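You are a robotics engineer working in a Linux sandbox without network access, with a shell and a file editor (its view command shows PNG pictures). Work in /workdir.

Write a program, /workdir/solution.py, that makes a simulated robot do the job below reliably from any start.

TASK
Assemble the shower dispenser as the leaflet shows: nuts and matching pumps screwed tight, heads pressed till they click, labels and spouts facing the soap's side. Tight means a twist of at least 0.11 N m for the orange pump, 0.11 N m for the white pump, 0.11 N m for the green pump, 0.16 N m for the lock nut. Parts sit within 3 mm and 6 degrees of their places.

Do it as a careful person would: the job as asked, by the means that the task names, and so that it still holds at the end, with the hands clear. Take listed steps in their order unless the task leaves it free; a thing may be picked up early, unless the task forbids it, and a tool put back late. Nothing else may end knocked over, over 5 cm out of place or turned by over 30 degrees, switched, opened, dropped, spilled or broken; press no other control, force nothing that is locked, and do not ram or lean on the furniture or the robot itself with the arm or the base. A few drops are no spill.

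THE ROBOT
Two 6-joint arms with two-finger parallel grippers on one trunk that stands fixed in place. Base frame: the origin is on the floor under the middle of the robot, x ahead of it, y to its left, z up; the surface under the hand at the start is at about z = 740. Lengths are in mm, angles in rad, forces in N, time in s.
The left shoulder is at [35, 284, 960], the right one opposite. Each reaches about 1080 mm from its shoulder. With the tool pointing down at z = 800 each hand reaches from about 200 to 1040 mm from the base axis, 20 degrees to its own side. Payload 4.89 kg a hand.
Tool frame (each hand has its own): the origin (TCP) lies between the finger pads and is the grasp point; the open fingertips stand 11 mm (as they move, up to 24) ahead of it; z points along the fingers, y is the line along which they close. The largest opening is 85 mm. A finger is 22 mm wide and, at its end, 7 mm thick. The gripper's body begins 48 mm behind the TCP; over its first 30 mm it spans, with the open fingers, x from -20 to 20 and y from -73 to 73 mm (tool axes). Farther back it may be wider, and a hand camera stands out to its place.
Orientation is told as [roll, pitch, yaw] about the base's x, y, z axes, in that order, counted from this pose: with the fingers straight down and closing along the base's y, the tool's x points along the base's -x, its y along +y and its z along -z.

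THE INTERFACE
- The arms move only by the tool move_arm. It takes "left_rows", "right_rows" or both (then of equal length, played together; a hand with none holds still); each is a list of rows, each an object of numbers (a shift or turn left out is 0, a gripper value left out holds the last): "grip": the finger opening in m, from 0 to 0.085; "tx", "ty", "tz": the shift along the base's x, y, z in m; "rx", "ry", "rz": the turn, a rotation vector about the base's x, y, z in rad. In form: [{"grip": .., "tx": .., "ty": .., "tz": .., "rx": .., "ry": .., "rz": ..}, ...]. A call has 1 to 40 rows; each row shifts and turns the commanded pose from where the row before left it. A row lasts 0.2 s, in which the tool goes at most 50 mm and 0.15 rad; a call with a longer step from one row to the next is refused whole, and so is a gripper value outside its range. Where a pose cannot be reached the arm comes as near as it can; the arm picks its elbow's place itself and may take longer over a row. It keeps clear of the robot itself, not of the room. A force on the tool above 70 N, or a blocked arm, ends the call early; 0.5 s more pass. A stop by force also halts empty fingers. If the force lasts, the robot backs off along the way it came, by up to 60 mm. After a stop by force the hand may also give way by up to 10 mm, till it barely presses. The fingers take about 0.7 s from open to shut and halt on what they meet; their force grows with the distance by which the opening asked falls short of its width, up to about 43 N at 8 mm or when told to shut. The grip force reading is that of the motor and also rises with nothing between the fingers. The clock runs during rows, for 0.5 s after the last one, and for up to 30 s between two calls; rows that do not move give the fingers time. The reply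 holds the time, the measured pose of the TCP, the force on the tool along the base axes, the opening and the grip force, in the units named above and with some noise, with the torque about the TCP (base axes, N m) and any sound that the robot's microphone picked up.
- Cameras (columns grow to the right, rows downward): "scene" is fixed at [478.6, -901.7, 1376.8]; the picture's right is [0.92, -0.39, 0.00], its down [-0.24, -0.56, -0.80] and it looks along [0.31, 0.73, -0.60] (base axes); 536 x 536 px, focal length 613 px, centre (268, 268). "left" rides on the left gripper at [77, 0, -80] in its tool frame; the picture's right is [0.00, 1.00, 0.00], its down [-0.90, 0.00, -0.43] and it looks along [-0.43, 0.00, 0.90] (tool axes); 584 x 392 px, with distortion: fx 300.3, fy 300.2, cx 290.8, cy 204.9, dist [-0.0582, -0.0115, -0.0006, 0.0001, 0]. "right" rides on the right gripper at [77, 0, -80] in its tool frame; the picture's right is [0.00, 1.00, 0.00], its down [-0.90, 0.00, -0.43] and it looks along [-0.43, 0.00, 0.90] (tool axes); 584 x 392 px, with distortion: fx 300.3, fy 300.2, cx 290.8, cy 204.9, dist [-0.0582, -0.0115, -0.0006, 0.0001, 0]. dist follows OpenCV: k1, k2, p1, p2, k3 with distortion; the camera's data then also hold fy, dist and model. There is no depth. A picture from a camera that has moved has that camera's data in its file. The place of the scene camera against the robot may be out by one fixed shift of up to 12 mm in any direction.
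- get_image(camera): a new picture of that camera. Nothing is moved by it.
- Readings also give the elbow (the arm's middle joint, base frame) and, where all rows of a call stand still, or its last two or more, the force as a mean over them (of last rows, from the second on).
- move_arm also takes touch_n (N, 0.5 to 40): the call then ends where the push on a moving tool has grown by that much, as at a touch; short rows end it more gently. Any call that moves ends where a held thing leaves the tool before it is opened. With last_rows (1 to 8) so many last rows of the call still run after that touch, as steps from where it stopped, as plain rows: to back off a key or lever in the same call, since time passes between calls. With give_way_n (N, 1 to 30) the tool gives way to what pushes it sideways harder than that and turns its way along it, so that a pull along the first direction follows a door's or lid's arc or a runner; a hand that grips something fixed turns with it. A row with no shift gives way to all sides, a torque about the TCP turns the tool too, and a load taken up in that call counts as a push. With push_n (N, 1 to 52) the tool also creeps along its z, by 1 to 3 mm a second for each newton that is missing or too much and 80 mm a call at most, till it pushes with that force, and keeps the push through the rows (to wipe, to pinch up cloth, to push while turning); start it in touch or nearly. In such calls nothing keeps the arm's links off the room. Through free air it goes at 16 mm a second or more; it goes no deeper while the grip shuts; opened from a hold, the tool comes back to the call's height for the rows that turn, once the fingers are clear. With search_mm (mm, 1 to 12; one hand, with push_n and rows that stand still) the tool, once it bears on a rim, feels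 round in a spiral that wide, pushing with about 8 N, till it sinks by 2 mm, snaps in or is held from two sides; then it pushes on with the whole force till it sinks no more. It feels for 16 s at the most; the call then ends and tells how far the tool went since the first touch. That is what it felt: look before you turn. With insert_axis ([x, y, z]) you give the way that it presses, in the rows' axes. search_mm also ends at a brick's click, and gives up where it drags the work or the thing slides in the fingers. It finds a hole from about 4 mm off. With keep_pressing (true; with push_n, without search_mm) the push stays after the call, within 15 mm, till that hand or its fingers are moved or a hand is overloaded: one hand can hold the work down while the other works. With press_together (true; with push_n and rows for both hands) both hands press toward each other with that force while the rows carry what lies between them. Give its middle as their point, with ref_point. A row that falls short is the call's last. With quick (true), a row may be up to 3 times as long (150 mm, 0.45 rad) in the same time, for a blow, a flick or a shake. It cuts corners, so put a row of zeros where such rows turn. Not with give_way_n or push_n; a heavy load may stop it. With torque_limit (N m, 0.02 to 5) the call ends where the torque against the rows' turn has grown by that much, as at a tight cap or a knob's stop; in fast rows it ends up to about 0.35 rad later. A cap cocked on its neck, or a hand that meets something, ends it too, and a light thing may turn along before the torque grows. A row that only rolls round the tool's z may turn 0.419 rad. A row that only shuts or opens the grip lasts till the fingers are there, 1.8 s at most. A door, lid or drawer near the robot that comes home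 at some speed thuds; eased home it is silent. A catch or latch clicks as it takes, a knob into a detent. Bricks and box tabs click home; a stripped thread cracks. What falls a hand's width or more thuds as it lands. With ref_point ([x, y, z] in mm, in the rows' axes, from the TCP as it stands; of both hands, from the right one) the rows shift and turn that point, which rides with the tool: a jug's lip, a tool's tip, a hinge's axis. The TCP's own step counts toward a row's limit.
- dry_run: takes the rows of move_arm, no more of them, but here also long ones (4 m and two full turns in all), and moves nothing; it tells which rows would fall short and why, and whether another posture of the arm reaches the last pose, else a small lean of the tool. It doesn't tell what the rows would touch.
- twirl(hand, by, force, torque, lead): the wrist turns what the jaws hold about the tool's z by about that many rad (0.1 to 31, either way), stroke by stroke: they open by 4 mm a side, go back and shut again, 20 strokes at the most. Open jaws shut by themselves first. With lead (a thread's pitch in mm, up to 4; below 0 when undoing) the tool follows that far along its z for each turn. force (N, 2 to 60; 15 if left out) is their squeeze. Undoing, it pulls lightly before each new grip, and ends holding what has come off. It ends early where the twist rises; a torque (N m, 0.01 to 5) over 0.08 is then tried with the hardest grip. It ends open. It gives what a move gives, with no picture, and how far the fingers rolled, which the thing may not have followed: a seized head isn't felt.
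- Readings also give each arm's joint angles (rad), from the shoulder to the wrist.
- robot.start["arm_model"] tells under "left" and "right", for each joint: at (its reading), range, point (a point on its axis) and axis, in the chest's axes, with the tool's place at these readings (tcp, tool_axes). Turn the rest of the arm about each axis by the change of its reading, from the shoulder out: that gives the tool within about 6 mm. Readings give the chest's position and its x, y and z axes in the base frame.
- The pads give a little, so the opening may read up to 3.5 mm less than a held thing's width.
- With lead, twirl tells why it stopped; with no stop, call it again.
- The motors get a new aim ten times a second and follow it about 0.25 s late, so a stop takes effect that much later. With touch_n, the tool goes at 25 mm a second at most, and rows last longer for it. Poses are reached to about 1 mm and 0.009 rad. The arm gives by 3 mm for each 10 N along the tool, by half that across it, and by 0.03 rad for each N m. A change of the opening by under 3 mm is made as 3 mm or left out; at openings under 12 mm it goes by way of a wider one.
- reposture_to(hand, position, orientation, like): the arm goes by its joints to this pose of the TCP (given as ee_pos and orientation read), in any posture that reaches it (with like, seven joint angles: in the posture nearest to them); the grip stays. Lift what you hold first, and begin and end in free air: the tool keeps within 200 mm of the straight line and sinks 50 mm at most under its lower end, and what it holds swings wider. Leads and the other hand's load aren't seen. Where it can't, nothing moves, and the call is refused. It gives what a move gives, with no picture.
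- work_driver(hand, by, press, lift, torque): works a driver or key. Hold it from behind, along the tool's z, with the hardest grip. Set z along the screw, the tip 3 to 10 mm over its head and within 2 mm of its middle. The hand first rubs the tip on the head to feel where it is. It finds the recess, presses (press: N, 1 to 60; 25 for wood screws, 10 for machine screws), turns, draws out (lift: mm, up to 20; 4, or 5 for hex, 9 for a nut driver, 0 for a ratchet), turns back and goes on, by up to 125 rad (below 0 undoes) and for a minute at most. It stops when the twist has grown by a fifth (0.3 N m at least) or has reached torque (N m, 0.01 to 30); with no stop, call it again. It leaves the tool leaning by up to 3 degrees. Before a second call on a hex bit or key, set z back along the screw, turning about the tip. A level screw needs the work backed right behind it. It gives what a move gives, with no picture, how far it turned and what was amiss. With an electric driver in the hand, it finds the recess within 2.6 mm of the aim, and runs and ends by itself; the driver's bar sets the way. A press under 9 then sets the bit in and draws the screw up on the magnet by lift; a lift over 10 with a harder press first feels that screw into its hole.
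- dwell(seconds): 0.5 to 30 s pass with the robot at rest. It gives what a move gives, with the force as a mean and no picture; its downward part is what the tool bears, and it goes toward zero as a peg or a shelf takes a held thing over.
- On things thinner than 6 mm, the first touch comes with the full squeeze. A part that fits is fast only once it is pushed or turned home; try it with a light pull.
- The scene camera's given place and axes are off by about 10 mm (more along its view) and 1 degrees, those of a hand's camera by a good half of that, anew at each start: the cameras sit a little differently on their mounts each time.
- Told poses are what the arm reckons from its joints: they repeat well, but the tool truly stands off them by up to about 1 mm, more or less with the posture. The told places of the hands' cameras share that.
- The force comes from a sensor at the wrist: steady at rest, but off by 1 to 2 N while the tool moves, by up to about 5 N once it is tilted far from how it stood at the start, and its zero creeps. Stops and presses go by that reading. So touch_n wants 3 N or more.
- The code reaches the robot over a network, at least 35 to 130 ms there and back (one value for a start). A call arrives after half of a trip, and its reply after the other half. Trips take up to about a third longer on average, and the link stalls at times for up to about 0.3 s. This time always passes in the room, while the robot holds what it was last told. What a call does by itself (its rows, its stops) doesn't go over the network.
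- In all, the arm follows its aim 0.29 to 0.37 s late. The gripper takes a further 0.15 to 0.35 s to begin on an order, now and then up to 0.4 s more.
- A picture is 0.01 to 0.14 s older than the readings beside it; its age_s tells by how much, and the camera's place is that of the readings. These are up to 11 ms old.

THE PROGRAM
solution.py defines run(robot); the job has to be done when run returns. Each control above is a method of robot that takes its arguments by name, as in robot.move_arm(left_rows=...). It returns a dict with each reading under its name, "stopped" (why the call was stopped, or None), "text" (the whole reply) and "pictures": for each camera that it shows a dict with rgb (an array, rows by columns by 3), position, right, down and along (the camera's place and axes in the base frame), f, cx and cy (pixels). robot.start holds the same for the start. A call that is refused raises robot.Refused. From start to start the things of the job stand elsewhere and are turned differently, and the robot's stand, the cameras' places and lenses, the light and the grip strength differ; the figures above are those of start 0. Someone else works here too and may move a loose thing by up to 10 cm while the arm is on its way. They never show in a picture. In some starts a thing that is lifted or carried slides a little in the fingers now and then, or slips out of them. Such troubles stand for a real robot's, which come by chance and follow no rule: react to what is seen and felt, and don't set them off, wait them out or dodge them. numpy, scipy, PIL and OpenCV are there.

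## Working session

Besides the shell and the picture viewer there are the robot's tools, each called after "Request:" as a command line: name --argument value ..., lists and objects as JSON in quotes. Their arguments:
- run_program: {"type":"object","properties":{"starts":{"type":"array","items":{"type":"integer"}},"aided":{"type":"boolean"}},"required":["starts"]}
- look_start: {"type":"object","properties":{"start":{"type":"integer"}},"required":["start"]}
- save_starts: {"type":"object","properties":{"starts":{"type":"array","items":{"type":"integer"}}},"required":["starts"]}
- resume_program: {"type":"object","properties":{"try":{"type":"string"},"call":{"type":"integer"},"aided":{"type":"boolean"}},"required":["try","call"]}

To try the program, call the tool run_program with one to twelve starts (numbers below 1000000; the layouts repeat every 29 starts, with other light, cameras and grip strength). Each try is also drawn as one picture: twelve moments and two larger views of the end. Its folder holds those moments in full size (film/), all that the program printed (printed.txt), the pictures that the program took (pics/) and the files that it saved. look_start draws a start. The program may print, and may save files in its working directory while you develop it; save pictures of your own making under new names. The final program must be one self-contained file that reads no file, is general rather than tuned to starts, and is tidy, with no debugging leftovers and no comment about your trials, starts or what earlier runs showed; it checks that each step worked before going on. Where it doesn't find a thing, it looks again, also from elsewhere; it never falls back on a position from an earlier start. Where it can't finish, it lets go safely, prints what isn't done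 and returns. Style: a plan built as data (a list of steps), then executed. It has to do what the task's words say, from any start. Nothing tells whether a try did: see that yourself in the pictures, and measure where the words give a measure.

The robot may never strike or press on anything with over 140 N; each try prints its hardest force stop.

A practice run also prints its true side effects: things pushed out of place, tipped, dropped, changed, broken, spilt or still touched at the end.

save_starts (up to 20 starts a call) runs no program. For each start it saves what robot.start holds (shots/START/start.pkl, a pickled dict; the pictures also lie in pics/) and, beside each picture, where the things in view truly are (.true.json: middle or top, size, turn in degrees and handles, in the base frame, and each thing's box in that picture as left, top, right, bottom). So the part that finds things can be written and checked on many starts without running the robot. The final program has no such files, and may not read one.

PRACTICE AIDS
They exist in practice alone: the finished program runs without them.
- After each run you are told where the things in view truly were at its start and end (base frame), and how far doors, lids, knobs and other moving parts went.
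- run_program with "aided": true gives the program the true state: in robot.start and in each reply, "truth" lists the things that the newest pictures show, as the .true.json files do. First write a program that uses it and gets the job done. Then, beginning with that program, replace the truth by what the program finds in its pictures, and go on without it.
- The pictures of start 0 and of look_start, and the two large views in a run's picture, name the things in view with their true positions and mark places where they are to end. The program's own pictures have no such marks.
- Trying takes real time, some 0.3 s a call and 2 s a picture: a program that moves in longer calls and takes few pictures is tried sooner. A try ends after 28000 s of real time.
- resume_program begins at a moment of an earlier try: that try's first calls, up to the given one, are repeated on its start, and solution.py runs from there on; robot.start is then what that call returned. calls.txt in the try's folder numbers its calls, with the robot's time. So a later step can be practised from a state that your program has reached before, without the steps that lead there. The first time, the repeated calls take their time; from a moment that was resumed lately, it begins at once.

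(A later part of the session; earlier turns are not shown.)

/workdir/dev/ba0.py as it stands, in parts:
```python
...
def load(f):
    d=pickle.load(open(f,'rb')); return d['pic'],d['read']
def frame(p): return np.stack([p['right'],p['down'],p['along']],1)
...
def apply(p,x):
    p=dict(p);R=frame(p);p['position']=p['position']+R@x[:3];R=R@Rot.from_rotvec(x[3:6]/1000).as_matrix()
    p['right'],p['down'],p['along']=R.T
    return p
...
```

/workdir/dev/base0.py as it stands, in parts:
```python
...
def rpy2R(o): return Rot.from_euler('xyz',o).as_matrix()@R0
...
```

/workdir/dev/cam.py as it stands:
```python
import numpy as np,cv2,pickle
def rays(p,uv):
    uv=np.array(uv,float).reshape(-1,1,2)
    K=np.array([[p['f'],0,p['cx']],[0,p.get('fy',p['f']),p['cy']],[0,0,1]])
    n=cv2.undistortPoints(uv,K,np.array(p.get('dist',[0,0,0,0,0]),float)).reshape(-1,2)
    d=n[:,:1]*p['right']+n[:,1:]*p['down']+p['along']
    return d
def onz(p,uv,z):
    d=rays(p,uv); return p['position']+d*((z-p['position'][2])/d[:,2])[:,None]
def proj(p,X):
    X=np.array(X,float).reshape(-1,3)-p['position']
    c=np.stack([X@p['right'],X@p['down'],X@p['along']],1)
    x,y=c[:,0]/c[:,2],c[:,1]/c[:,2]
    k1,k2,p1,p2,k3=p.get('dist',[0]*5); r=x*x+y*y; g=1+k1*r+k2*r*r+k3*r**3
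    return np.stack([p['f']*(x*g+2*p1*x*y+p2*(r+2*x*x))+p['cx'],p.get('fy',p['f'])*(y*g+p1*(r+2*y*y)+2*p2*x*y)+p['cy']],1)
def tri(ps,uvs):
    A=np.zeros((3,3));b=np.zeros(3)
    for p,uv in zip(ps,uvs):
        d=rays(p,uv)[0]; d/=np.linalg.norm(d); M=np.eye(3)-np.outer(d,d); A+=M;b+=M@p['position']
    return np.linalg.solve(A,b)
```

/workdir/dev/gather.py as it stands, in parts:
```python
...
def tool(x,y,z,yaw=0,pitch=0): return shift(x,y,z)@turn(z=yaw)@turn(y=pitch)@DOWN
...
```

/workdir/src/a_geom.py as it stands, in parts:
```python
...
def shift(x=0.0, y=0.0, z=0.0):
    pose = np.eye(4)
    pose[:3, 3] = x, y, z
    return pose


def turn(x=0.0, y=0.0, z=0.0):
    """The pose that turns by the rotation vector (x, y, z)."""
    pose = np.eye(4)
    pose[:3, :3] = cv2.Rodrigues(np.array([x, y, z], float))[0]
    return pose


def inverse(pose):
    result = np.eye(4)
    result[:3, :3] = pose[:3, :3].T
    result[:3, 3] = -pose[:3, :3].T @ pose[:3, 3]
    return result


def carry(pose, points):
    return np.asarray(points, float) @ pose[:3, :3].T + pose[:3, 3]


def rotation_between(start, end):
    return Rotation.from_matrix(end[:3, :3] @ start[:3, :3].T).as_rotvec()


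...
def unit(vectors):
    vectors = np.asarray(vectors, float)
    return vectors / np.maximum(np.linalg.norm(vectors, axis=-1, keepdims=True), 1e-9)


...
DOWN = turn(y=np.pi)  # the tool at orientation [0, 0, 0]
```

View /workdir/pics/m.png

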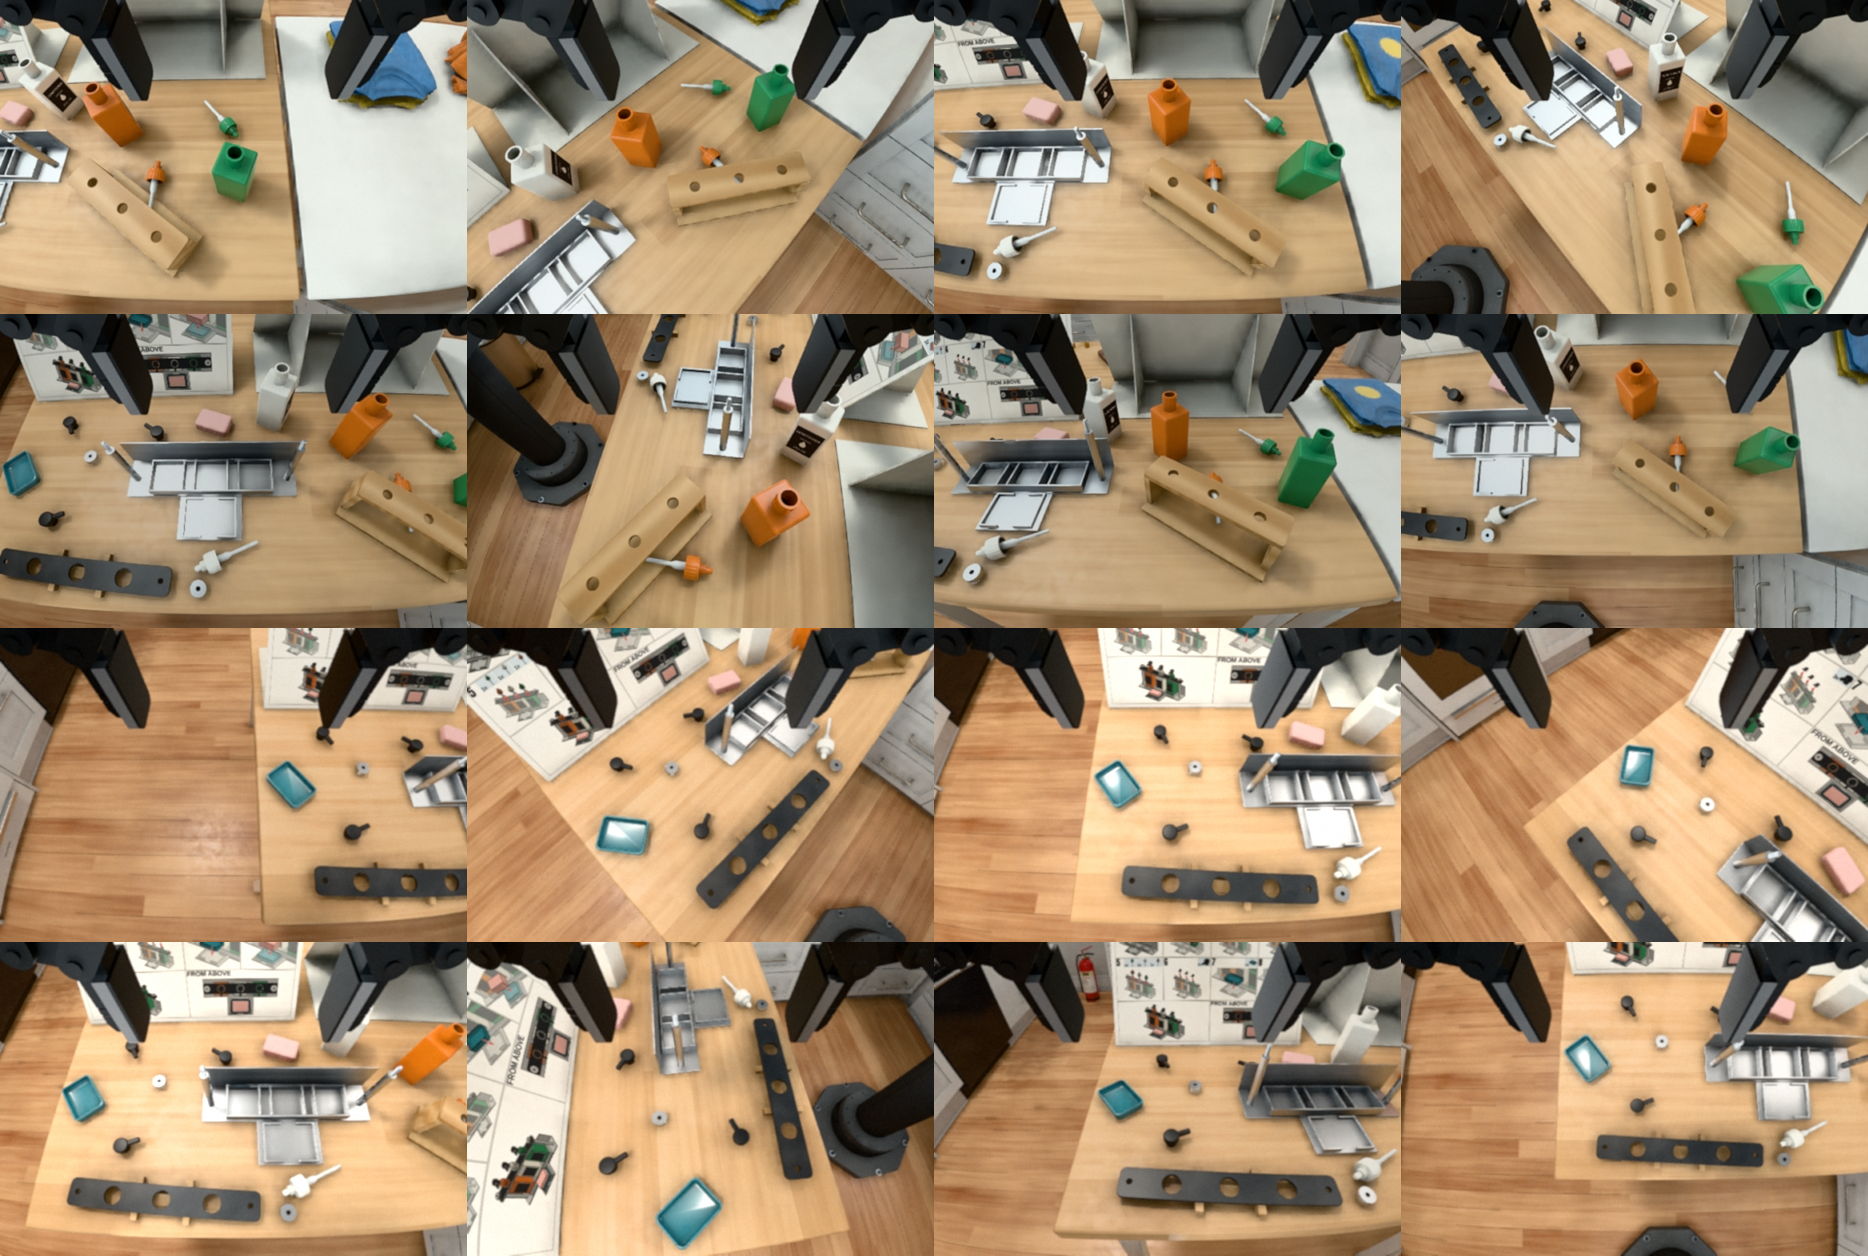

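```bash
cd /workdir; cat > dev/ba1.py <<'E'
import sys,glob,time; sys.path.insert(0,'/workdir/dev')
from cam import *
from base0 import rpy2R,Rot
from ba0 import frame,apply
from scipy.optimize import least_squares
def matches(ps):
    sift=cv2.SIFT_create(2000,contrastThreshold=0.015)
    F=[]
    for p in ps:
        g=cv2.cvtColor(p['rgb'],cv2.COLOR_RGB2GRAY)
        m=np.full(g.shape,255,np.uint8)
        cv2.fillPoly(m,[np.array([[200,250],[150,250],[0,310],[0,392],[170,392],[205,315]]),np.array([[380,250],[435,250],[584,310],[584,392],[415,392],[378,315]])],0)
        k,d=sift.detectAndCompute(g,m)
        uv=np.array([q.pt for q in k])-0.25
        K=np.array([[p['f'],0,p['cx']],[0,p['fy'],p['cy']],[0,0,1]])
        n=cv2.undistortPoints(uv.reshape(-1,1,2),K,p['dist']).reshape(-1,2)
        sz=np.array([q.size for q in k])
        F.append((n,d,sz))
    I=[];J=[];A=[];Bb=[];S=[]
    bf=cv2.BFMatcher()
    for i in range(len(ps)):
        for j in range(i):
            m=[a for a,b in bf.knnMatch(F[i][1],F[j][1],k=2) if a.distance<0.75*b.distance]
            for a in m: I.append(i);J.append(j);A.append(F[i][0][a.queryIdx]);Bb.append(F[j][0][a.trainIdx]);S.append(F[i][2][a.queryIdx])
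    return list(map(np.array,(I,J,A,Bb,S)))
def calib(ps,free=(),verbose=True,M=None):
    I,J,A,Bb,S=M or matches(ps)
    Rs=np.array([frame(p) for p in ps]);Cs=np.array([p['position'] for p in ps])
    pri=np.array([10,10,10,20,20,20,1e-3,1e-3,1e-3,1e-3])
    for f in free: pri[f]=20
    def res(x,full=False):
        R=Rs@Rot.from_rotvec(x[3:6]/1000).as_matrix(); C=Cs+Rs@x[:3]
        s=1+x[6]/1000
        def nn(A):
            A=(A-x[7:9]/300)/s
            return np.c_[A*(1+x[9]/1000*(A**2).sum(1,keepdims=True)),np.ones(len(A))]
        a=np.einsum('nij,nj->ni',R[I],nn(A));b=np.einsum('nij,nj->ni',R[J],nn(Bb))
        t=C[J]-C[I]
        na=np.cross(t,b);nb=np.cross(t,a)
        e=np.einsum('ni,ni->n',a,na)
        ga=np.einsum('nij,ni->nj',R[I],na)[:,:2];gb=np.einsum('nij,ni->nj',R[J],nb)[:,:2]
        r=300*s*e/np.sqrt((ga**2).sum(1)+(gb**2).sum(1))
        if full:
            c=np.cross(a,b); l=np.einsum('ni,ni->n',na,c)/(c**2).sum(1)
            return r,C[I]+a*l[:,None],l
        return np.r_[r,x/pri]
    x=np.zeros(10)
    r,X,l=res(x,True); ok=(abs(r)<10)&(l>100)&(l<3000)&(S<12)
    I,J,A,Bb,S=[v[ok] for v in (I,J,A,Bb,S)]
    for sc in (3,1,0.4): x=least_squares(res,x,loss='cauchy',f_scale=sc,x_scale=np.minimum(pri,1)).x
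    r,X,l=res(x,True); ok=(abs(r)<1)&(l>0)
    z=X[ok,2];z=z[abs(z-740)<6]
    if verbose: print(np.round(x,2).tolist(),len(r),ok.sum(),round(np.median(abs(r[ok])),3),'z',len(z),round(np.median(z),2))
    return x
if __name__=='__main__':
  out={}
  for run in sorted(glob.glob('/workdir/runs/007_*')):
    d=pickle.load(open(run+'/data.pkl','rb'))
    for h in('left','right'):
        ps=[s['pic'] for s in d['store'] if s['hand']==h]
        print(run[-7:],h)
        M=matches(ps)
        out[run,h]=calib(ps,M=M);calib(ps,(6,7,8,9),M=M);calib(ps[:8])
  pickle.dump(out,open('/workdir/dev/cal007.pkl','wb'))
E
time python3 dev/ba1.py
```

```text
start29 left
[5.46, -4.49, -7.36, -9.55, 5.66, -3.07, 0.0, -0.0, -0.0, 0.0] 2866 2254 0.222 z 254 740.66
[5.36, -4.75, -7.44, -8.48, 5.53, -3.04, 0.4, -0.11, -0.54, 0.17] 2866 2252 0.219 z 253 740.73
[5.13, -4.6, -7.17, -9.63, 6.34, -3.26, 0.0, -0.0, -0.0, 0.0] 1370 1110 0.223 z 131 740.3
start29 right
[-5.0, -1.05, 2.83, -0.86, 0.85, 3.55, 0.0, -0.0, -0.0, -0.0] 2036 1392 0.278 z 237 740.74
[-5.36, -1.27, 2.15, 0.45, -0.33, 3.56, 1.19, -0.66, -0.58, -0.91] 2036 1404 0.274 z 239 740.62
[-4.98, -1.51, 2.68, -1.82, 0.74, 3.73, 0.0, -0.0, -0.0, -0.0] 757 555 0.275 z 106 740.79
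start30 left
[-0.39, 0.02, -3.17, 1.54, 2.55, 1.72, 0.0, -0.0, -0.0, -0.0] 3000 2429 0.236 z 177 741.86
[-0.45, -0.12, -3.62, 2.68, 2.34, 1.76, 0.66, -0.11, -0.48, -1.09] 3000 2428 0.24 z 176 741.96
[-0.15, 0.06, -3.02, 1.55, 2.17, 1.46, 0.0, 0.0, -0.0, -0.0] 1498 1265 0.233 z 88 741.97
start30 right
[0.46, -0.92, 1.03, -5.62, 13.0, 8.82, -0.0, -0.0, 0.0, -0.0] 2165 1584 0.266 z 323 741.69
[0.22, -0.44, 1.37, -5.2, 11.67, 9.07, -2.97, -0.61, 0.2, -1.05] 2165 1595 0.271 z 320 741.8
[0.89, -1.35, 0.6, -6.44, 12.24, 8.86, -0.0, -0.0, 0.0, -0.0] 789 594 0.275 z 106 741.08
start31 left
[0.07, -1.92, 7.76, -8.99, 4.56, -3.75, -0.0, -0.0, -0.0, 0.0] 2634 1931 0.245 z 195 740.75
[-0.59, -2.05, 8.36, -8.28, 3.53, -3.55, -0.68, -0.91, -0.26, 0.94] 2634 1935 0.231 z 203 740.56
[0.4, -1.59, 7.62, -8.39, 3.79, -3.64, 0.0, -0.0, -0.0, 0.0] 1353 1040 0.224 z 89 741.18
start31 right
[3.9, -2.07, -5.77, -5.36, 3.26, -2.96, 0.0, -0.0, -0.0, -0.0] 2053 1492 0.294 z 256 740.94
[3.5, -2.2, -6.2, -3.8, 2.28, -2.93, 0.38, -0.66, -0.58, -1.64] 2053 1492 0.284 z 261 741.07
[4.29, -2.21, -4.98, -5.66, 2.41, -2.4, 0.0, -0.0, -0.0, 0.0] 648 508 0.257 z 94 740.67
start36 left
[0.97, 0.46, -2.87, -12.4, -5.33, -2.08, 0.0, -0.0, -0.0, -0.0] 2770 2297 0.219 z 143 741.93
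[0.71, 0.61, -2.98, -10.56, -6.31, -1.94, -1.78, -0.56, -0.5, -1.79] 2770 2308 0.21 z 140 741.69
[1.27, 0.76, -3.9, -12.3, -5.62, -2.03, -0.0, -0.0, -0.0, 0.0] 1463 1224 0.217 z 77 742.02
start36 right
[-3.02, -1.48, 10.11, 5.55, 6.9, 1.19, 0.0, -0.0, -0.0, 0.0] 3274 2446 0.26 z 304 741.98
[-3.11, -1.55, 9.9, 5.81, 6.55, 1.05, 1.09, -0.2, -0.16, 0.74] 3274 2451 0.262 z 300 741.92
[-3.09, -1.63, 10.32, 5.29, 7.27, 1.23, 0.0, -0.0, -0.0, 0.0] 1068 841 0.261 z 104 741.66
real	0m16.587s
user	0m27.390s
sys	0m1.077s
```

```bash
cd /workdir; cat > dev/fing.py <<'E'
import sys,glob; sys.path.insert(0,'/workdir/dev')
from ba1 import *
import ba1
out={}
tiles=[]
for run in sorted(glob.glob('/workdir/runs/007_*')):
    d=pickle.load(open(run+'/data.pkl','rb'))
    for h in('left','right'):
        ss=[s for s in d['store'] if s['hand']==h]
        for s in ss: s['pic']['cx']-=0.5;s['pic']['cy']-=0.5
        x=calib([s['pic'] for s in ss]); out[run,h]=x
        if len(tiles)>=4 or h=='right': continue
        im=np.max([s['pic']['rgb'] for s in ss],0)[:,:,::-1]
        s=ss[2];p=apply(s['pic'],x);R=rpy2R(s['read'][h+'_orientation']);t=np.array(s['read'][h+'_ee_pos'])
        w=s['read'][h+'_gripper_width']/2
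        k=5
        big=cv2.resize(im,None,fx=k,fy=k,interpolation=cv2.INTER_CUBIC)
        for sg in(1,-1):
            c=np.array([[a,sg*b,z] for a in(-11,11) for b in(w,w+7) for z in(11,-26)])
            uv=(proj(p,c@R.T+t)+0.5)*k
            for u in uv: cv2.circle(big,tuple(u.astype(int)),3,(0,0,255),-1)
        tiles.append(np.hstack([big[250*k:,90*k:200*k],big[250*k:,385*k:495*k]]))
pickle.dump(out,open('/workdir/dev/cal007.pkl','wb'))
cv2.imwrite('/workdir/pics/m.png',np.hstack(tiles[:2])[:, :1980])
E
python3 dev/fing.py
```

```text
[5.23, -4.71, -7.31, -8.4, 4.64, -2.9, 0.0, 0.0, -0.0, 0.0] 2871 2256 0.222 z 255 740.62
[-5.16, -1.21, 2.8, 0.34, -0.33, 3.45, 0.0, -0.0, -0.0, -0.0] 2034 1394 0.274 z 237 740.6
[-0.65, -0.19, -3.19, 2.64, 1.64, 1.92, 0.0, 0.0, 0.0, -0.0] 3001 2430 0.243 z 171 741.84
[0.29, -1.05, 0.93, -4.33, 11.85, 8.75, -0.0, -0.0, 0.0, -0.0] 2168 1588 0.265 z 328 741.62
[-0.23, -2.1, 7.85, -7.75, 3.74, -3.66, -0.0, -0.0, 0.0, 0.0] 2639 1934 0.241 z 200 740.79
[3.72, -2.23, -5.77, -4.08, 2.16, -2.99, 0.0, -0.0, -0.0, -0.0] 2052 1494 0.291 z 258 741.01
[0.73, 0.3, -2.9, -11.17, -6.36, -1.92, -0.0, -0.0, 0.0, -0.0] 2772 2305 0.215 z 142 741.99
[-3.14, -1.63, 10.09, 6.83, 5.69, 0.95, 0.0, 0.0, 0.0, 0.0] 3273 2450 0.258 z 301 741.9
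```

View /workdir/pics/m.png

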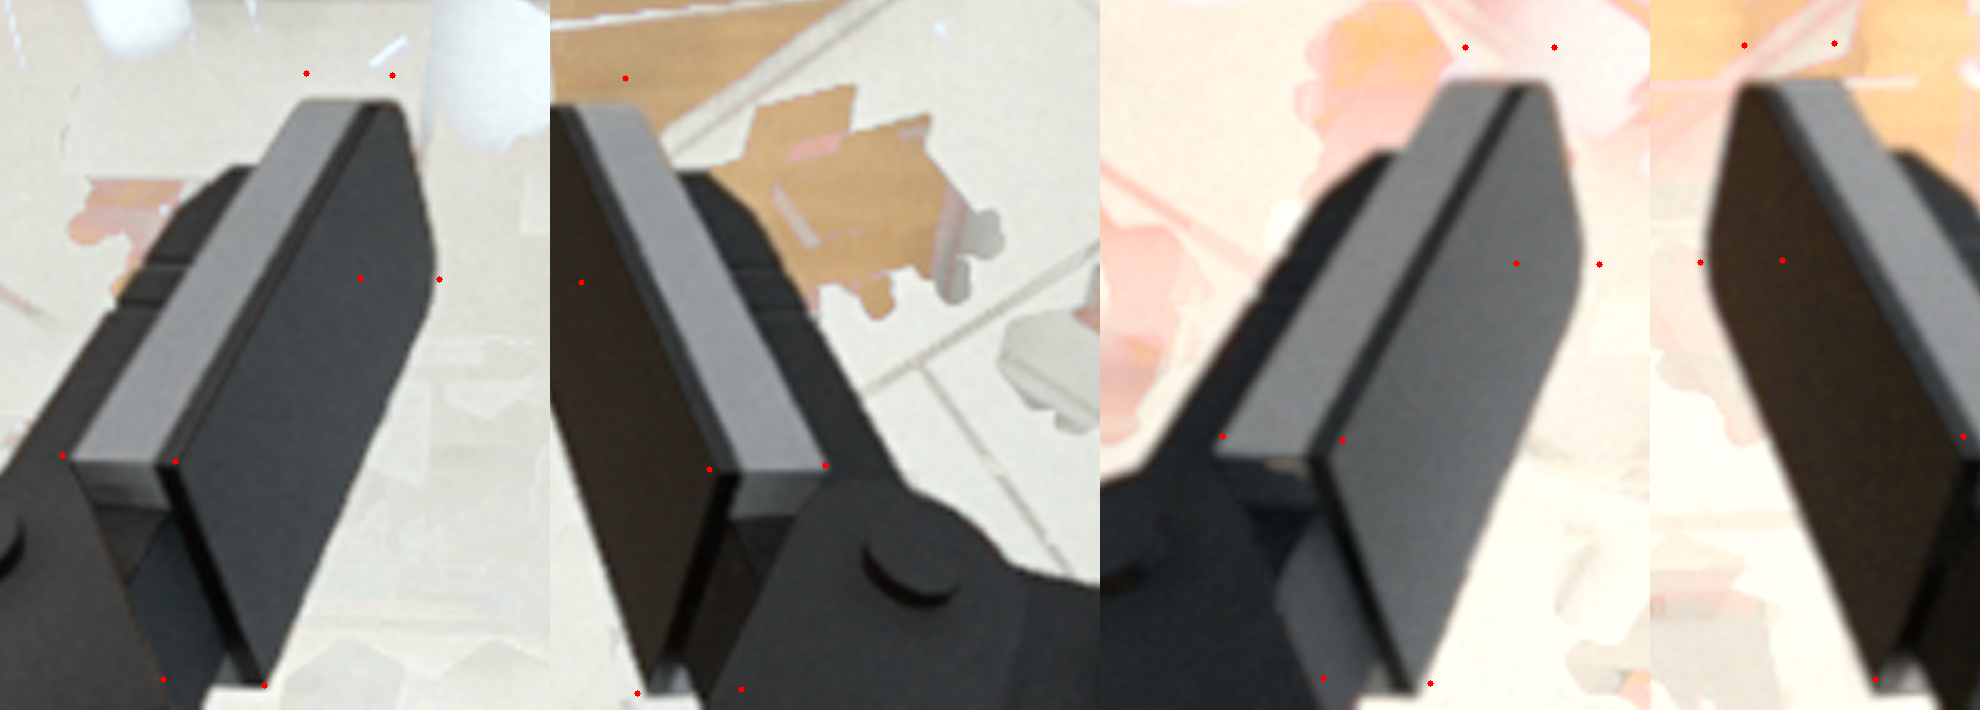

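```bash
cd /workdir; cat > src/c_solid.py <<'E'


# ---------------------------------------------------------------- shapes

def outline(length, width, corner, z, x=0.0, y=0.0):
    """A closed rectangle with round corners, level at height z."""
    points = []
    for quarter, (sx, sy) in enumerate(((1, 1), (-1, 1), (-1, -1), (1, -1))):
        for angle in (quarter + np.linspace(0, 1, 7 if corner else 1)) * np.pi / 2:
            points.append((x + sx * (length / 2 - corner) + corner * np.cos(angle),
                           y + sy * (width / 2 - corner) + corner * np.sin(angle), z))
    return np.array(points + points[:1])


def ring(diameter, z, x=0.0, y=0.0):
    return outline(diameter, diameter, diameter / 2, z, x, y)


class Solid:
    """An upright block with round corners and, by `edge`, a rounded top and bottom."""

    def __init__(self, length, width, bottom, top, corner=0.0, edge=0.0, x=0.0, y=0.0, colour=None, traced=True):
        self.middle = np.array([x, y, (bottom + top) / 2])
        self.half = np.array([length, width, top - bottom]) / 2
        self.corner, self.colour, self.traced = corner, colour, traced
        layers = []
        for angle in np.linspace(0, np.pi / 2, 4 if edge else 1):
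            inset, rise = edge * (1 - np.cos(angle)), edge * (1 - np.sin(angle))
            for z in (bottom + rise, top - rise):
                layers.append(outline(length - 2 * inset, width - 2 * inset, max(corner - inset, 0), z, x, y))
        self.points = np.unique(np.vstack(layers).round(4), axis=0)
        self.faces = np.unique(ConvexHull(self.points).equations.round(3), axis=0)

    def gap(self, points):
        """The signed distance of points, given in the solid's frame."""
        away = abs(points - self.middle) - self.half
        flat = away[..., :2] + self.corner
        side = np.linalg.norm(np.maximum(flat, 0), axis=-1) + np.minimum(flat.max(-1), 0) - self.corner
        both = np.stack([side, away[..., 2]], -1)
        return np.linalg.norm(np.maximum(both, 0), axis=-1) + np.minimum(both.max(-1), 0)

    def hides(self, eye, points):
        """Which points lie behind or inside this solid as seen from the eye."""
        rays = points - eye
        radius = np.linalg.norm(self.half)
        near = np.flatnonzero(np.linalg.norm(np.cross(unit(rays), self.middle - eye), axis=1) < radius)
        hidden = np.zeros(len(points), bool)
        if len(near):
            speed = rays[near] @ self.faces[:, :3].T
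            speed[abs(speed) < 1e-9] = 1e-9
            time = -(self.faces[:, :3] @ eye + self.faces[:, 3] + 0.35) / speed
            enter = np.where(speed < 0, time, 0).max(1)
            hidden[near] = enter < np.where(speed > 0, time, 1).min(1).clip(max=1)
        return hidden


def cylinder(diameter, bottom, top, **more):
    return Solid(diameter, diameter, bottom, top, corner=diameter / 2, **more)


@dataclass(eq=False)
class Shape:
    """Solids, and the curves on them that show as edges besides their outlines."""
    solids: list
    curves: list = field(default_factory=list)
E
cat > src/e_view.py <<'E'


# ---------------------------------------------------------------- pictures

def fingertip(opening):
    """How far the fingertips stand ahead of the TCP at this opening."""
    return np.sqrt(57.5 ** 2 - (opening / 2 - 5.5) ** 2) - 33.0


def finger_hulls(opening):
    """Convex pieces of both fingers in the tool frame."""
    inner, tip = opening / 2, fingertip(opening)
    pieces = [[(11, inner, tip), (11, inner + 7, tip), (11, inner, tip - 38), (11, inner + 7, tip - 38)],
              [(8, inner + 7, tip - 3), (8, inner + 14, tip - 14), (8, inner + 7, tip - 40), (8, inner + 18, tip - 40)],
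              [(20, inner + 2, tip - 40), (20, inner + 18, tip - 35), (20, 76, -46), (20, 76, -80), (20, 10, -80)]]
    return [np.array([(sx * x, sy * y, z) for x, y, z in piece for sx in (1, -1)])
            for piece in pieces for sy in (1, -1)]


class View:
    """A picture from a hand camera. `mount` corrects the camera's told place on the hand."""

    def __init__(self, picture, tool, opening, mount):
        self.rgb = picture["rgb"]
        self.smooth = cv2.GaussianBlur(self.rgb.astype(np.float32), (0, 0), 0.7)
        self.size = np.array(self.rgb.shape[1::-1])
        self.focal = np.array([picture["f"], picture.get("fy", picture["f"])])
        self.centre = np.array([picture["cx"], picture["cy"]]) - 0.5
        self.lens = np.array(picture.get("dist", np.zeros(5)), float)
        self.told = shift(*picture["position"])
        axes = np.stack([picture[axis] for axis in ("right", "down", "along")], 1)
        self.told[:3, :3] = Rotation.from_matrix(axes).as_matrix()
        self.tool, self.opening = tool, opening
        self.remount(mount)

    def remount(self, mount):
        self.pose = self.told @ mount
        self.eye = self.pose[:3, 3]
        fingers = np.zeros(self.rgb.shape[:2], np.uint8)
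        for hull in finger_hulls(self.opening):
            dense = (hull[:, None] + (hull[None] - hull[:, None]) * np.linspace(0, 1, 9)[:, None, None, None])
            pixels = self.project(carry(self.tool, dense.reshape(-1, 3)))
            cv2.fillConvexPoly(fingers, cv2.convexHull(pixels.round().astype(np.int32)), 1)
        self.free = cv2.dilate(fingers, np.ones((7, 7), np.uint8)) == 0
        self.free[[0, 1, -2, -1]] = self.free[:, [0, 1, -2, -1]] = False

    def project(self, points, pose=None):
        pose = self.pose if pose is None else pose
        local = (points - pose[:3, 3]) @ pose[:3, :3]
        flat = local[..., :2] / np.maximum(local[..., 2:], 1.0)
        x, y = np.moveaxis(flat / np.maximum(np.linalg.norm(flat, axis=-1, keepdims=True) / 1.6, 1), -1, 0)
        k1, k2, p1, p2, k3 = self.lens
        square = x * x + y * y
        gain = 1 + square * (k1 + square * (k2 + square * k3))
        bent = np.stack([x * gain + 2 * p1 * x * y + p2 * (square + 2 * x * x),
                         y * gain + 2 * p2 * x * y + p1 * (square + 2 * y * y)], -1)
        return bent * self.focal + self.centre

    def rays(self, pixels):
        """Directions through these pixels in the camera's frame."""
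        bent = ((np.asarray(pixels, float) - self.centre) / self.focal).reshape(-1, 1, 2)
        flat = cv2.undistortPoints(bent, np.eye(3), self.lens).reshape(-1, 2)
        return np.c_[flat, np.ones(len(flat))]

    def index(self, pixels):
        """Rows and columns of these pixels; those outside fall on the border, which is never free."""
        whole = np.clip(pixels.round().astype(int), 0, self.size - 1)
        return whole[..., 1], whole[..., 0]

    def contrast(self, pixels, normals, offsets, image=None):
        """How sharply the colour changes along each normal, at these offsets from each pixel."""
        image = self.smooth if image is None else image
        along = pixels[:, None] + normals[:, None] * offsets[None, :, None]
        tangents = normals[:, None, ::-1] * (1, -1)
        change = 0
        for side, sign in itertools.product((-1, 0, 1), (-1, 1)):
            at = (along + side * tangents + sign * 0.7 * normals[:, None]).astype(np.float32)
            change = change + sign * cv2.remap(image, at, None, cv2.INTER_CUBIC, borderMode=cv2.BORDER_REPLICATE)
        return np.linalg.norm(change, axis=-1) / 4.2


def trace(view, shape, pose, spacing=3.0):
    """Points along the edges that the shape would show, and the edges' directions there."""
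    curves = [carry(pose, curve) for curve in shape.curves]
    for solid in shape.solids:
        if solid.traced:
            points = carry(pose, solid.points)
            local = (points - view.eye) @ view.pose[:3, :3]
            flat = local[:, :2] / np.maximum(local[:, 2:], 1.0)
            order = cv2.convexHull(flat.astype(np.float32), returnPoints=False).ravel()
            curves.append(points[np.r_[order, order[0]]])
    points, directions = [], []
    for curve in curves:
        steps = np.diff(curve, axis=0)
        rays = unit(curve - view.eye)
        run = np.r_[0, np.cumsum(np.linalg.norm(np.diff(rays, axis=0), axis=1) * view.focal[0] + 1e-9)]
        stations = np.arange(spacing / 2, run[-1], spacing)
        piece = np.searchsorted(run, stations) - 1
        points.append(curve[piece] + steps[piece] * ((stations - run[piece]) / np.diff(run)[piece])[:, None])
        directions.append(unit(steps[piece]))
    return np.vstack(points), np.vstack(directions)


def in_sight(view, points, bodies):
    """Which points are in the picture and hidden neither by the fingers nor by these (shape, pose) pairs."""
    seen = view.free[view.index(view.project(points))]
    for shape, pose in bodies:
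        back = inverse(pose)
        eye, local = carry(back, view.eye), carry(back, points)
        for solid in shape.solids:
            seen[seen] = ~solid.hides(eye, local[seen])
    return seen


def normals_of(view, points, directions):
    tangents = unit(view.project(points + 0.2 * directions) - view.project(points - 0.2 * directions))
    return tangents[:, ::-1] * (1, -1)


def peaks_of(contrast, offsets):
    """Places and weights of the local maxima in each row; the weight is 0 elsewhere."""
    before, here, after = contrast[:, :-2], contrast[:, 1:-1], contrast[:, 2:]
    peak = (here >= before) & (here > after) & (here > 3.0)
    bend = np.minimum(before - 2 * here + after, -1e-6)
    places = offsets[1:-1] + np.clip((before - after) / (2 * bend), -0.5, 0.5) * (offsets[1] - offsets[0])
    return places, peak * here / (here + 12.0)


def fit_edges(shape, pose, views, spread, others=(), frame=None):
    """Lays the shape's edges on those in the pictures.

    `spread` tells how far the pose may be off: three shifts and three turns about the axes of `frame`
    (the base's at the shape's origin if left out). Returns the pose and the share of edges that were found.
    """
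    spread = np.array(spread, float)
    loose = np.flatnonzero(spread)
    frame = shift(*pose[:3, 3]) if frame is None else frame
    total = np.zeros(len(loose))
    start, share = pose, 0.0

    def moved(amounts):
        full = np.zeros(6)
        full[loose] = amounts * spread[loose]
        return frame @ shift(*full[:3]) @ turn(*full[3:]) @ inverse(frame)

    for reach, widths in ((9, (4, 3, 2, 1.5)), (4, (1.5, 1, 0.8)), (3, (0.8, 0.7, 0.7))):
        offsets = np.arange(-reach, reach + 0.1, 0.5)
        slopes, contrasts = [], []
        for view in views:
            points, directions = trace(view, shape, pose)
            seen = in_sight(view, points, [(shape, pose), *others])
            if seen.sum() < 6:
                continue
            points, directions = points[seen], directions[seen]
            pixels, normals = view.project(points), normals_of(view, points, directions)
            slopes.append(np.stack([((view.project(carry(moved(0.01 * e), points)) - pixels) * normals).sum(1) * 100
                                    for e in np.eye(len(loose))], 1))
            contrasts.append(view.contrast(pixels, normals, offsets))
        if not slopes:
            return pose, 0.0
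        slope = np.vstack(slopes)
        places, weights = peaks_of(np.vstack(contrasts), offsets)
        rows = np.arange(len(slope))
        step = np.zeros(len(loose))
        for width in np.repeat(widths, 2):
            pull = weights * np.exp(-0.5 * ((places - (slope @ step)[:, None]) / width) ** 2)
            best = pull.argmax(1)
            weighted = slope * pull[rows, best][:, None]
            step = np.linalg.solve(weighted.T @ slope + np.eye(len(loose)), weighted.T @ places[rows, best] - total)
        share = float(((abs(places - (slope @ step)[:, None]) < 1.0) & (weights > 0.3)).any(1).mean())
        total += step
        pose = moved(total) @ start
    return pose, share
E
cat > dev/common.py <<'E'
import pickle,glob,sys,time,os
def src(*names):
    return ''.join(open(f).read() for n in names for f in sorted(glob.glob(f'/workdir/src/{n}_*.py')))
def toolpose(r,h):
    P=np.eye(4);P[:3,:3]=Rotation.from_euler('xyz',r[h+'_orientation']).as_matrix()@DOWN[:3,:3];P[:3,3]=r[h+'_ee_pos'];return P
def mountof(x): return shift(*x[:3])@turn(*np.array(x[3:6])/1000)
def overlay(view,items,k=3,pad=25,crop=True):
    im=cv2.resize(view.rgb[:,:,::-1],None,fx=k,fy=k,interpolation=cv2.INTER_CUBIC);allp=[]
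    for shape,pose in items:
        p,d=trace(view,shape,pose,2.5);s=in_sight(view,p,items);uv=view.project(p[s]);allp.append(uv)
        for u in (uv+0.5)*k-0.5: cv2.circle(im,tuple((u*8).round().astype(int)),6,(255,0,255),-1,cv2.LINE_AA,3)
    uv=np.vstack(allp)
    if crop and len(uv):
        a=np.maximum(uv.min(0)-pad/2,0).astype(int)*k;b=(uv.max(0)+pad/2).astype(int)*k
        im=im[a[1]:b[1],a[0]:b[0]]
    return im[::-1,::-1]
def sheet(ims,W=1900,out='/workdir/pics/m.png'):
    rows=[];cur=[];w=0
    for im in ims:
        if w+im.shape[1]>W and cur: rows.append(cur);cur=[];w=0
        cur.append(im[:,:W]);w+=im.shape[1]
    rows.append(cur);R=[]
    for r in rows:
        H=max(i.shape[0] for i in r);a=np.hstack([cv2.copyMakeBorder(np.ascontiguousarray(i),0,H-i.shape[0],0,0,0) for i in r]);R.append(cv2.copyMakeBorder(a,0,0,0,W-a.shape[1],0))
    cv2.imwrite(out,np.vstack(R))
E
cat > dev/fing2.py <<'E'
exec(open('/workdir/dev/common.py').read());exec(src('a','b','c','e'))
cal=pickle.load(open('/workdir/dev/cal007.pkl','rb'))
for (run,h),x in cal.items():
    d=pickle.load(open(run+'/data.pkl','rb'));ss=[s for s in d['store'] if s['hand']==h][:8]
    vs=[View(s['pic'],toolpose(s['read'],h),s['read'][h+'_gripper_width'],mountof(x)) for s in ss]
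    w=np.mean([v.opening for v in vs])/2
    M=np.mean([inverse(v.tool)@v.told for v in vs],0)
    v=vs[0];cam=v.tool@M@mountof(x)
    img=np.sort([v.smooth for v in vs],0)[-3:].mean(0).astype(np.float32)
    out=[]
    for a,b in [((10,1.5,9.5),(10,5.5,9.5)),((5,0,11),(-5,0,11)),((-11,0,4),(-11,0,-10)),((-11,0,-10),(-11,0,-22)),((11,7,5),(11,7,1))]:
        for sg in(1,-1):
            P=np.linspace(a,b,10)+(0,w,0);P[:,1]*=sg;D=np.tile(unit(P[-1]-P[0]),(10,1))
            P=carry(v.tool,P);D=D@v.tool[:3,:3].T
            n=normals_of(v,P,D)*sg;off=np.arange(-7,7.1,0.5)
            pl,wt=peaks_of(v.contrast(v.project(P,cam),n,off,img),off)
            out.append(np.median(pl[np.arange(10),wt.argmax(1)]))
    print(run[-2:],h[0],round(w,2),np.round(out,1), np.round(M[:3,3],2))
E
python3 dev/fing2.py
```

```text
29 l 42.6 [-0.9 -0.6  1.1 -0.8  1.3 -0.5  1.5 -0.6  0.5 -1.4] [ 77.06   0.1  -79.99]
29 r 42.6 [-1.7 -2.   1.1 -0.7  0.7 -1.5  0.8 -1.7 -0.8 -2.3] [ 76.89  -0.11 -80.29]
30 l 42.65 [-2.9 -2.6 -0.1  2.2 -1.4  1.1 -1.5  1.1 -3.3 -0.6] [ 76.73  -0.11 -79.94]
30 r 42.65 [-1.8 -1.4 -1.6  2.5 -2.2  2.2 -2.4  2.4 -3.3  0.8] [ 7.677e+01  1.000e-02 -8.030e+01]
31 l 42.65 [-2.3 -1.1 -1.1  2.4 -1.3  2.4 -1.5  2.6 -1.4  1.8] [ 77.03  -0.13 -80.04]
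31 r 42.65 [-0.3 -0.9  0.4  0.   0.5  0.   0.7 -0.1 -0.4 -1.3] [ 7.703e+01 -3.000e-02 -8.038e+01]
36 l 42.6 [-0.3 -0.4  0.  -0.1  0.5  0.1  0.7  0.2 -0.9 -0.8] [ 76.83   0.2  -79.96]
36 r 42.6 [-2.4 -2.8  1.6  0.9  0.5 -0.4  0.5 -0.6 -0.9 -1.8] [ 7.691e+01 -4.000e-02 -8.036e+01]
```

```bash
cd /workdir; cat > src/f_calib.py <<'E'


# ---------------------------------------------------------------- where a hand camera really sits

# Edges of an open finger that show against the room: both ends, y counted from the pad.
FINGER_EDGES = (((10, 1.5, 8.7), (10, 5.5, 8.7)), ((5, 0, 11), (-5, 0, 11)), ((-11, 0, 4), (-11, 0, -22)))


def matched_rays(views):
    """Features seen in two views: the views' numbers and the rays in each."""
    sift, matcher = cv2.SIFT_create(2000, contrastThreshold=0.015), cv2.BFMatcher()
    found = []
    for view in views:
        mask = cv2.erode(view.free.astype(np.uint8), np.ones((25, 25), np.uint8))
        spots, descriptors = sift.detectAndCompute(cv2.cvtColor(view.rgb, cv2.COLOR_RGB2GRAY), mask)
        small = np.array([spot.size < 12 for spot in spots])
        found.append((view.rays(np.array([spot.pt for spot in spots])[small] - 0.25), descriptors[small]))
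    pairs = []
    for i, j in itertools.combinations(range(len(views)), 2):
        for best, second in matcher.knnMatch(found[i][1], found[j][1], k=2):
            if best.distance < 0.75 * second.distance:
                pairs.append((i, j, found[i][0][best.queryIdx], found[j][0][best.trainIdx]))
    return [np.array(column) for column in zip(*pairs)]


def calibrate(views):
    """The mount's error, from features shared by these views and from where the open fingers show."""
    first, second, rays_a, rays_b = matched_rays(views)
    told = np.array([view.told for view in views])

    def mount(x):
        return shift(*x[:3]) @ turn(*x[3:] / 1000)

    def mismatch(x, use):
        poses = told @ mount(x)
        a, b = poses[first[use]], poses[second[use]]
        ray_a, ray_b = (np.einsum("nij,nj->ni", p[:, :3, :3], r[use]) for p, r in ((a, rays_a), (b, rays_b)))
        base = b[:, :3, 3] - a[:, :3, 3]
        plane_a, plane_b = np.cross(base, ray_b), np.cross(base, ray_a)
        slope = sum((np.einsum("nij,ni->nj", p[:, :3, :2], plane) ** 2).sum(1)
                    for p, plane in ((a, plane_a), (b, plane_b)))
        return views[0].focal[0] * (ray_a * plane_a).sum(1) / np.sqrt(slope + 1e-9)

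    x = np.zeros(6)
    for gate, scale in ((12, 3), (4, 1), (2, 0.4)):
        use = abs(mismatch(x, slice(None))) < gate
        x = least_squares(lambda x: np.r_[mismatch(x, use), x / 10], x, loss="cauchy", f_scale=scale).x

    view = views[0]
    on_hand = np.mean([inverse(v.tool) @ v.told for v in views], 0)
    half = np.mean([v.opening for v in views]) / 2
    backlit = np.sort([v.smooth for v in views], 0)[-3:].mean(0)
    edges = [carry(view.tool, (np.linspace(*ends, 9) + (0, half, 0)) * (1, side, 1))
             for ends in FINGER_EDGES for side in (1, -1)]
    points = np.vstack(edges)
    normals = normals_of(view, points, np.repeat([unit(edge[-1] - edge[0]) for edge in edges], 9, 0))
    pixels = view.project(points, view.tool @ on_hand @ mount(x))
    offsets = np.arange(-8, 8.1, 0.5)
    places, weights = peaks_of(view.contrast(pixels, normals, offsets, backlit), offsets)
    seen = places[np.arange(len(points)), weights.argmax(1)].reshape(-1, 9)
    pixels += normals * np.repeat(np.median(seen, 1), 9)[:, None]

    def both(x):
        off = ((view.project(points, view.tool @ on_hand @ mount(x)) - pixels) * normals).sum(1)
        error = mismatch(x, use)
        return np.r_[0.4 * np.sign(error) * np.sqrt(np.log1p((error / 0.4) ** 2)), 1.5 * off, x / 10]

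    return mount(least_squares(both, x).x)
E
cat > dev/tcal.py <<'E'
exec(open('/workdir/dev/common.py').read());exec(src('a','b','c','e','f'))
cal=pickle.load(open('/workdir/dev/cal007.pkl','rb'))
for (run,h),x in cal.items():
    d=pickle.load(open(run+'/data.pkl','rb'));ss=[s for s in d['store'] if s['hand']==h][:8]
    vs=[View(s['pic'],toolpose(s['read'],h),s['read'][h+'_gripper_width'],np.eye(4)) for s in ss]
    print(run[-2:],h,np.round(x[:6],2))
    for sub in([0,1,2,3,4,5,6,7],[0,1,2,3,4,6],[0,1,3,4,5]):
        t=time.time();M=calibrate([vs[i] for i in sub]); print('        ',np.round(M[:3,3],2),np.round(rotation_between(np.eye(4),M)*1000,2),round(time.time()-t,1))
E
python3 dev/tcal.py
```

```text
29 left [ 5.23 -4.71 -7.31 -8.4   4.64 -2.9 ]
         [ 4.67 -4.42 -7.07] [-8.07  5.7  -3.48] 0.6
         [ 4.7  -4.41 -7.07] [-7.95  5.25 -2.98] 0.4
         [ 0.88  1.12 -9.96] [ 82.1   25.23 -30.55] 0.4
29 right [-5.16 -1.21  2.8   0.34 -0.33  3.45]
         [-5.6  -1.52  2.78] [-0.2   0.49  4.63] 0.5
         [-7.77 -2.    3.12] [  1.68  11.15 -12.3 ] 0.4
         [-5.72 -1.76  2.89] [-1.38  1.2   3.19] 0.3
30 left [-0.65 -0.19 -3.19  2.64  1.64  1.92]
         [-0.1  -0.69 -2.44] [1.81 0.99 1.2 ] 0.5
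         [-0.02 -0.72 -2.42] [1.67 0.4  1.8 ] 0.4
         [-0.04 -0.57 -2.35] [2.34 0.71 2.18] 0.3
30 right [ 0.29 -1.05  0.93 -4.33 11.85  8.75]
         [ 1.31 -1.1   1.17] [-4.53 10.07  7.93] 0.4
         [ 1.46 -1.22  1.3 ] [-5.38  9.15  9.14] 0.3
         [ 1.23 -1.08  1.24] [-3.89 10.05  7.93] 0.3
31 left [-0.23 -2.1   7.85 -7.75  3.74 -3.66]
         [ 0.55 -1.97  8.44] [-7.13  2.45 -4.4 ] 0.6
         [ 0.72 -1.94  8.49] [-6.71  1.8  -3.34] 0.5
         [0.95 1.34 0.04] [-7.21  1.41 -2.4 ] 0.3
31 right [ 3.72 -2.23 -5.77 -4.08  2.16 -2.99]
         [ 3.63 -2.12 -5.47] [-4.16  2.37 -2.39] 0.4
         [ 3.73 -2.2  -5.46] [-4.19  1.89 -1.2 ] 0.3
         [ 4.35 -1.87 -5.76] [19.04 -2.11  2.25] 0.4
36 left [  0.73   0.3   -2.9  -11.17  -6.36  -1.92]
         [ 0.68  0.72 -2.9 ] [-10.61  -6.26  -1.69] 0.7
         [ 0.62  0.62 -2.97] [-10.71  -6.01  -1.6 ] 0.5
         [ 0.76  0.77 -2.75] [-10.33  -6.64  -1.05] 0.4
36 right [-3.14 -1.63 10.09  6.83  5.69  0.95]
         [-3.3  -1.88 10.89] [6.3  6.25 1.61] 0.6
         [-3.29 -1.91 10.9 ] [6.09 6.35 1.58] 0.4
         [-16.89   2.45   4.77] [-11.33 101.7  -60.73] 0.3
```

```bash
cd /workdir; python3 - <<'E'
s=open('src/f_calib.py').read()
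s=s.replace('''        for best, second in matcher.knnMatch(found[i][1], found[j][1], k=2):
            if best.distance < 0.75 * second.distance:
                pairs.append((i, j, found[i][0][best.queryIdx], found[j][0][best.trainIdx]))
''','''        back = [match.trainIdx for match in matcher.match(found[j][1], found[i][1])]
        for best, second in matcher.knnMatch(found[i][1], found[j][1], k=2):
            ray_a, ray_b = found[i][0][best.queryIdx], found[j][0][best.trainIdx]
            rides_along = np.linalg.norm(ray_a - ray_b) < 0.03
            if best.distance < 0.75 * second.distance and back[best.trainIdx] == best.queryIdx and not rides_along:
                pairs.append((i, j, ray_a, ray_b))
''')
open('src/f_calib.py','w').write(s)
E
python3 dev/tcal.py
```

```text
29 left [ 5.23 -4.71 -7.31 -8.4   4.64 -2.9 ]
         [ 4.65 -4.41 -7.03] [-8.04  5.74 -3.53] 0.9
         [ 4.68 -4.4  -7.07] [-7.96  5.35 -3.09] 0.6
         [  1.56   1.38 -10.04] [ 84.73  22.1  -24.82] 0.6
29 right [-5.16 -1.21  2.8   0.34 -0.33  3.45]
         [-5.6  -1.49  2.8 ] [-0.18  0.43  4.7 ] 0.6
         [-7.15 -1.97  3.01] [ 1.01  7.82 -7.19] 0.4
         [-5.7  -1.78  2.87] [-1.22  1.02  3.27] 0.3
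30 left [-0.65 -0.19 -3.19  2.64  1.64  1.92]
         [-0.16 -0.73 -2.45] [1.66 1.24 0.75] 0.7
         [ 0.   -0.73 -2.43] [1.53 0.29 1.95] 0.5
         [-0.04 -0.6  -2.37] [2.24 0.74 2.17] 0.4
30 right [ 0.29 -1.05  0.93 -4.33 11.85  8.75]
         [ 1.26 -1.1   1.19] [-4.53 10.32  7.53] 0.5
         [ 1.47 -1.19  1.34] [-5.36  9.1   8.89] 0.4
         [ 1.28 -1.08  1.22] [-3.8   9.81  7.82] 0.3
31 left [-0.23 -2.1   7.85 -7.75  3.74 -3.66]
         [ 0.54 -1.96  8.43] [-7.09  2.49 -4.46] 0.8
         [ 0.67 -1.95  8.49] [-6.62  2.04 -3.85] 0.5
         [1.09 1.28 0.05] [-6.96  0.74 -1.04] 0.4
31 right [ 3.72 -2.23 -5.77 -4.08  2.16 -2.99]
         [ 3.58 -2.17 -5.47] [-4.11  2.57 -2.56] 0.5
         [ 3.64 -2.07 -5.47] [-4.34  2.29 -2.05] 0.4
         [ 4.74 -1.02 -6.09] [26.16 -4.43  4.41] 0.4
36 left [  0.73   0.3   -2.9  -11.17  -6.36  -1.92]
         [ 0.66  0.73 -2.85] [-10.65  -6.21  -1.79] 0.9
         [ 0.63  0.6  -2.92] [-10.83  -6.04  -1.61] 0.6
         [ 0.74  0.78 -2.75] [-10.34  -6.55  -1.23] 0.4
36 right [-3.14 -1.63 10.09  6.83  5.69  0.95]
         [-3.29 -1.9  10.89] [6.26 6.18 1.69] 0.7
         [-3.3  -1.93 10.9 ] [5.77 6.33 1.39] 0.5
         [-15.74   3.47   3.93] [  3.7   93.66 -55.26] 0.4
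```

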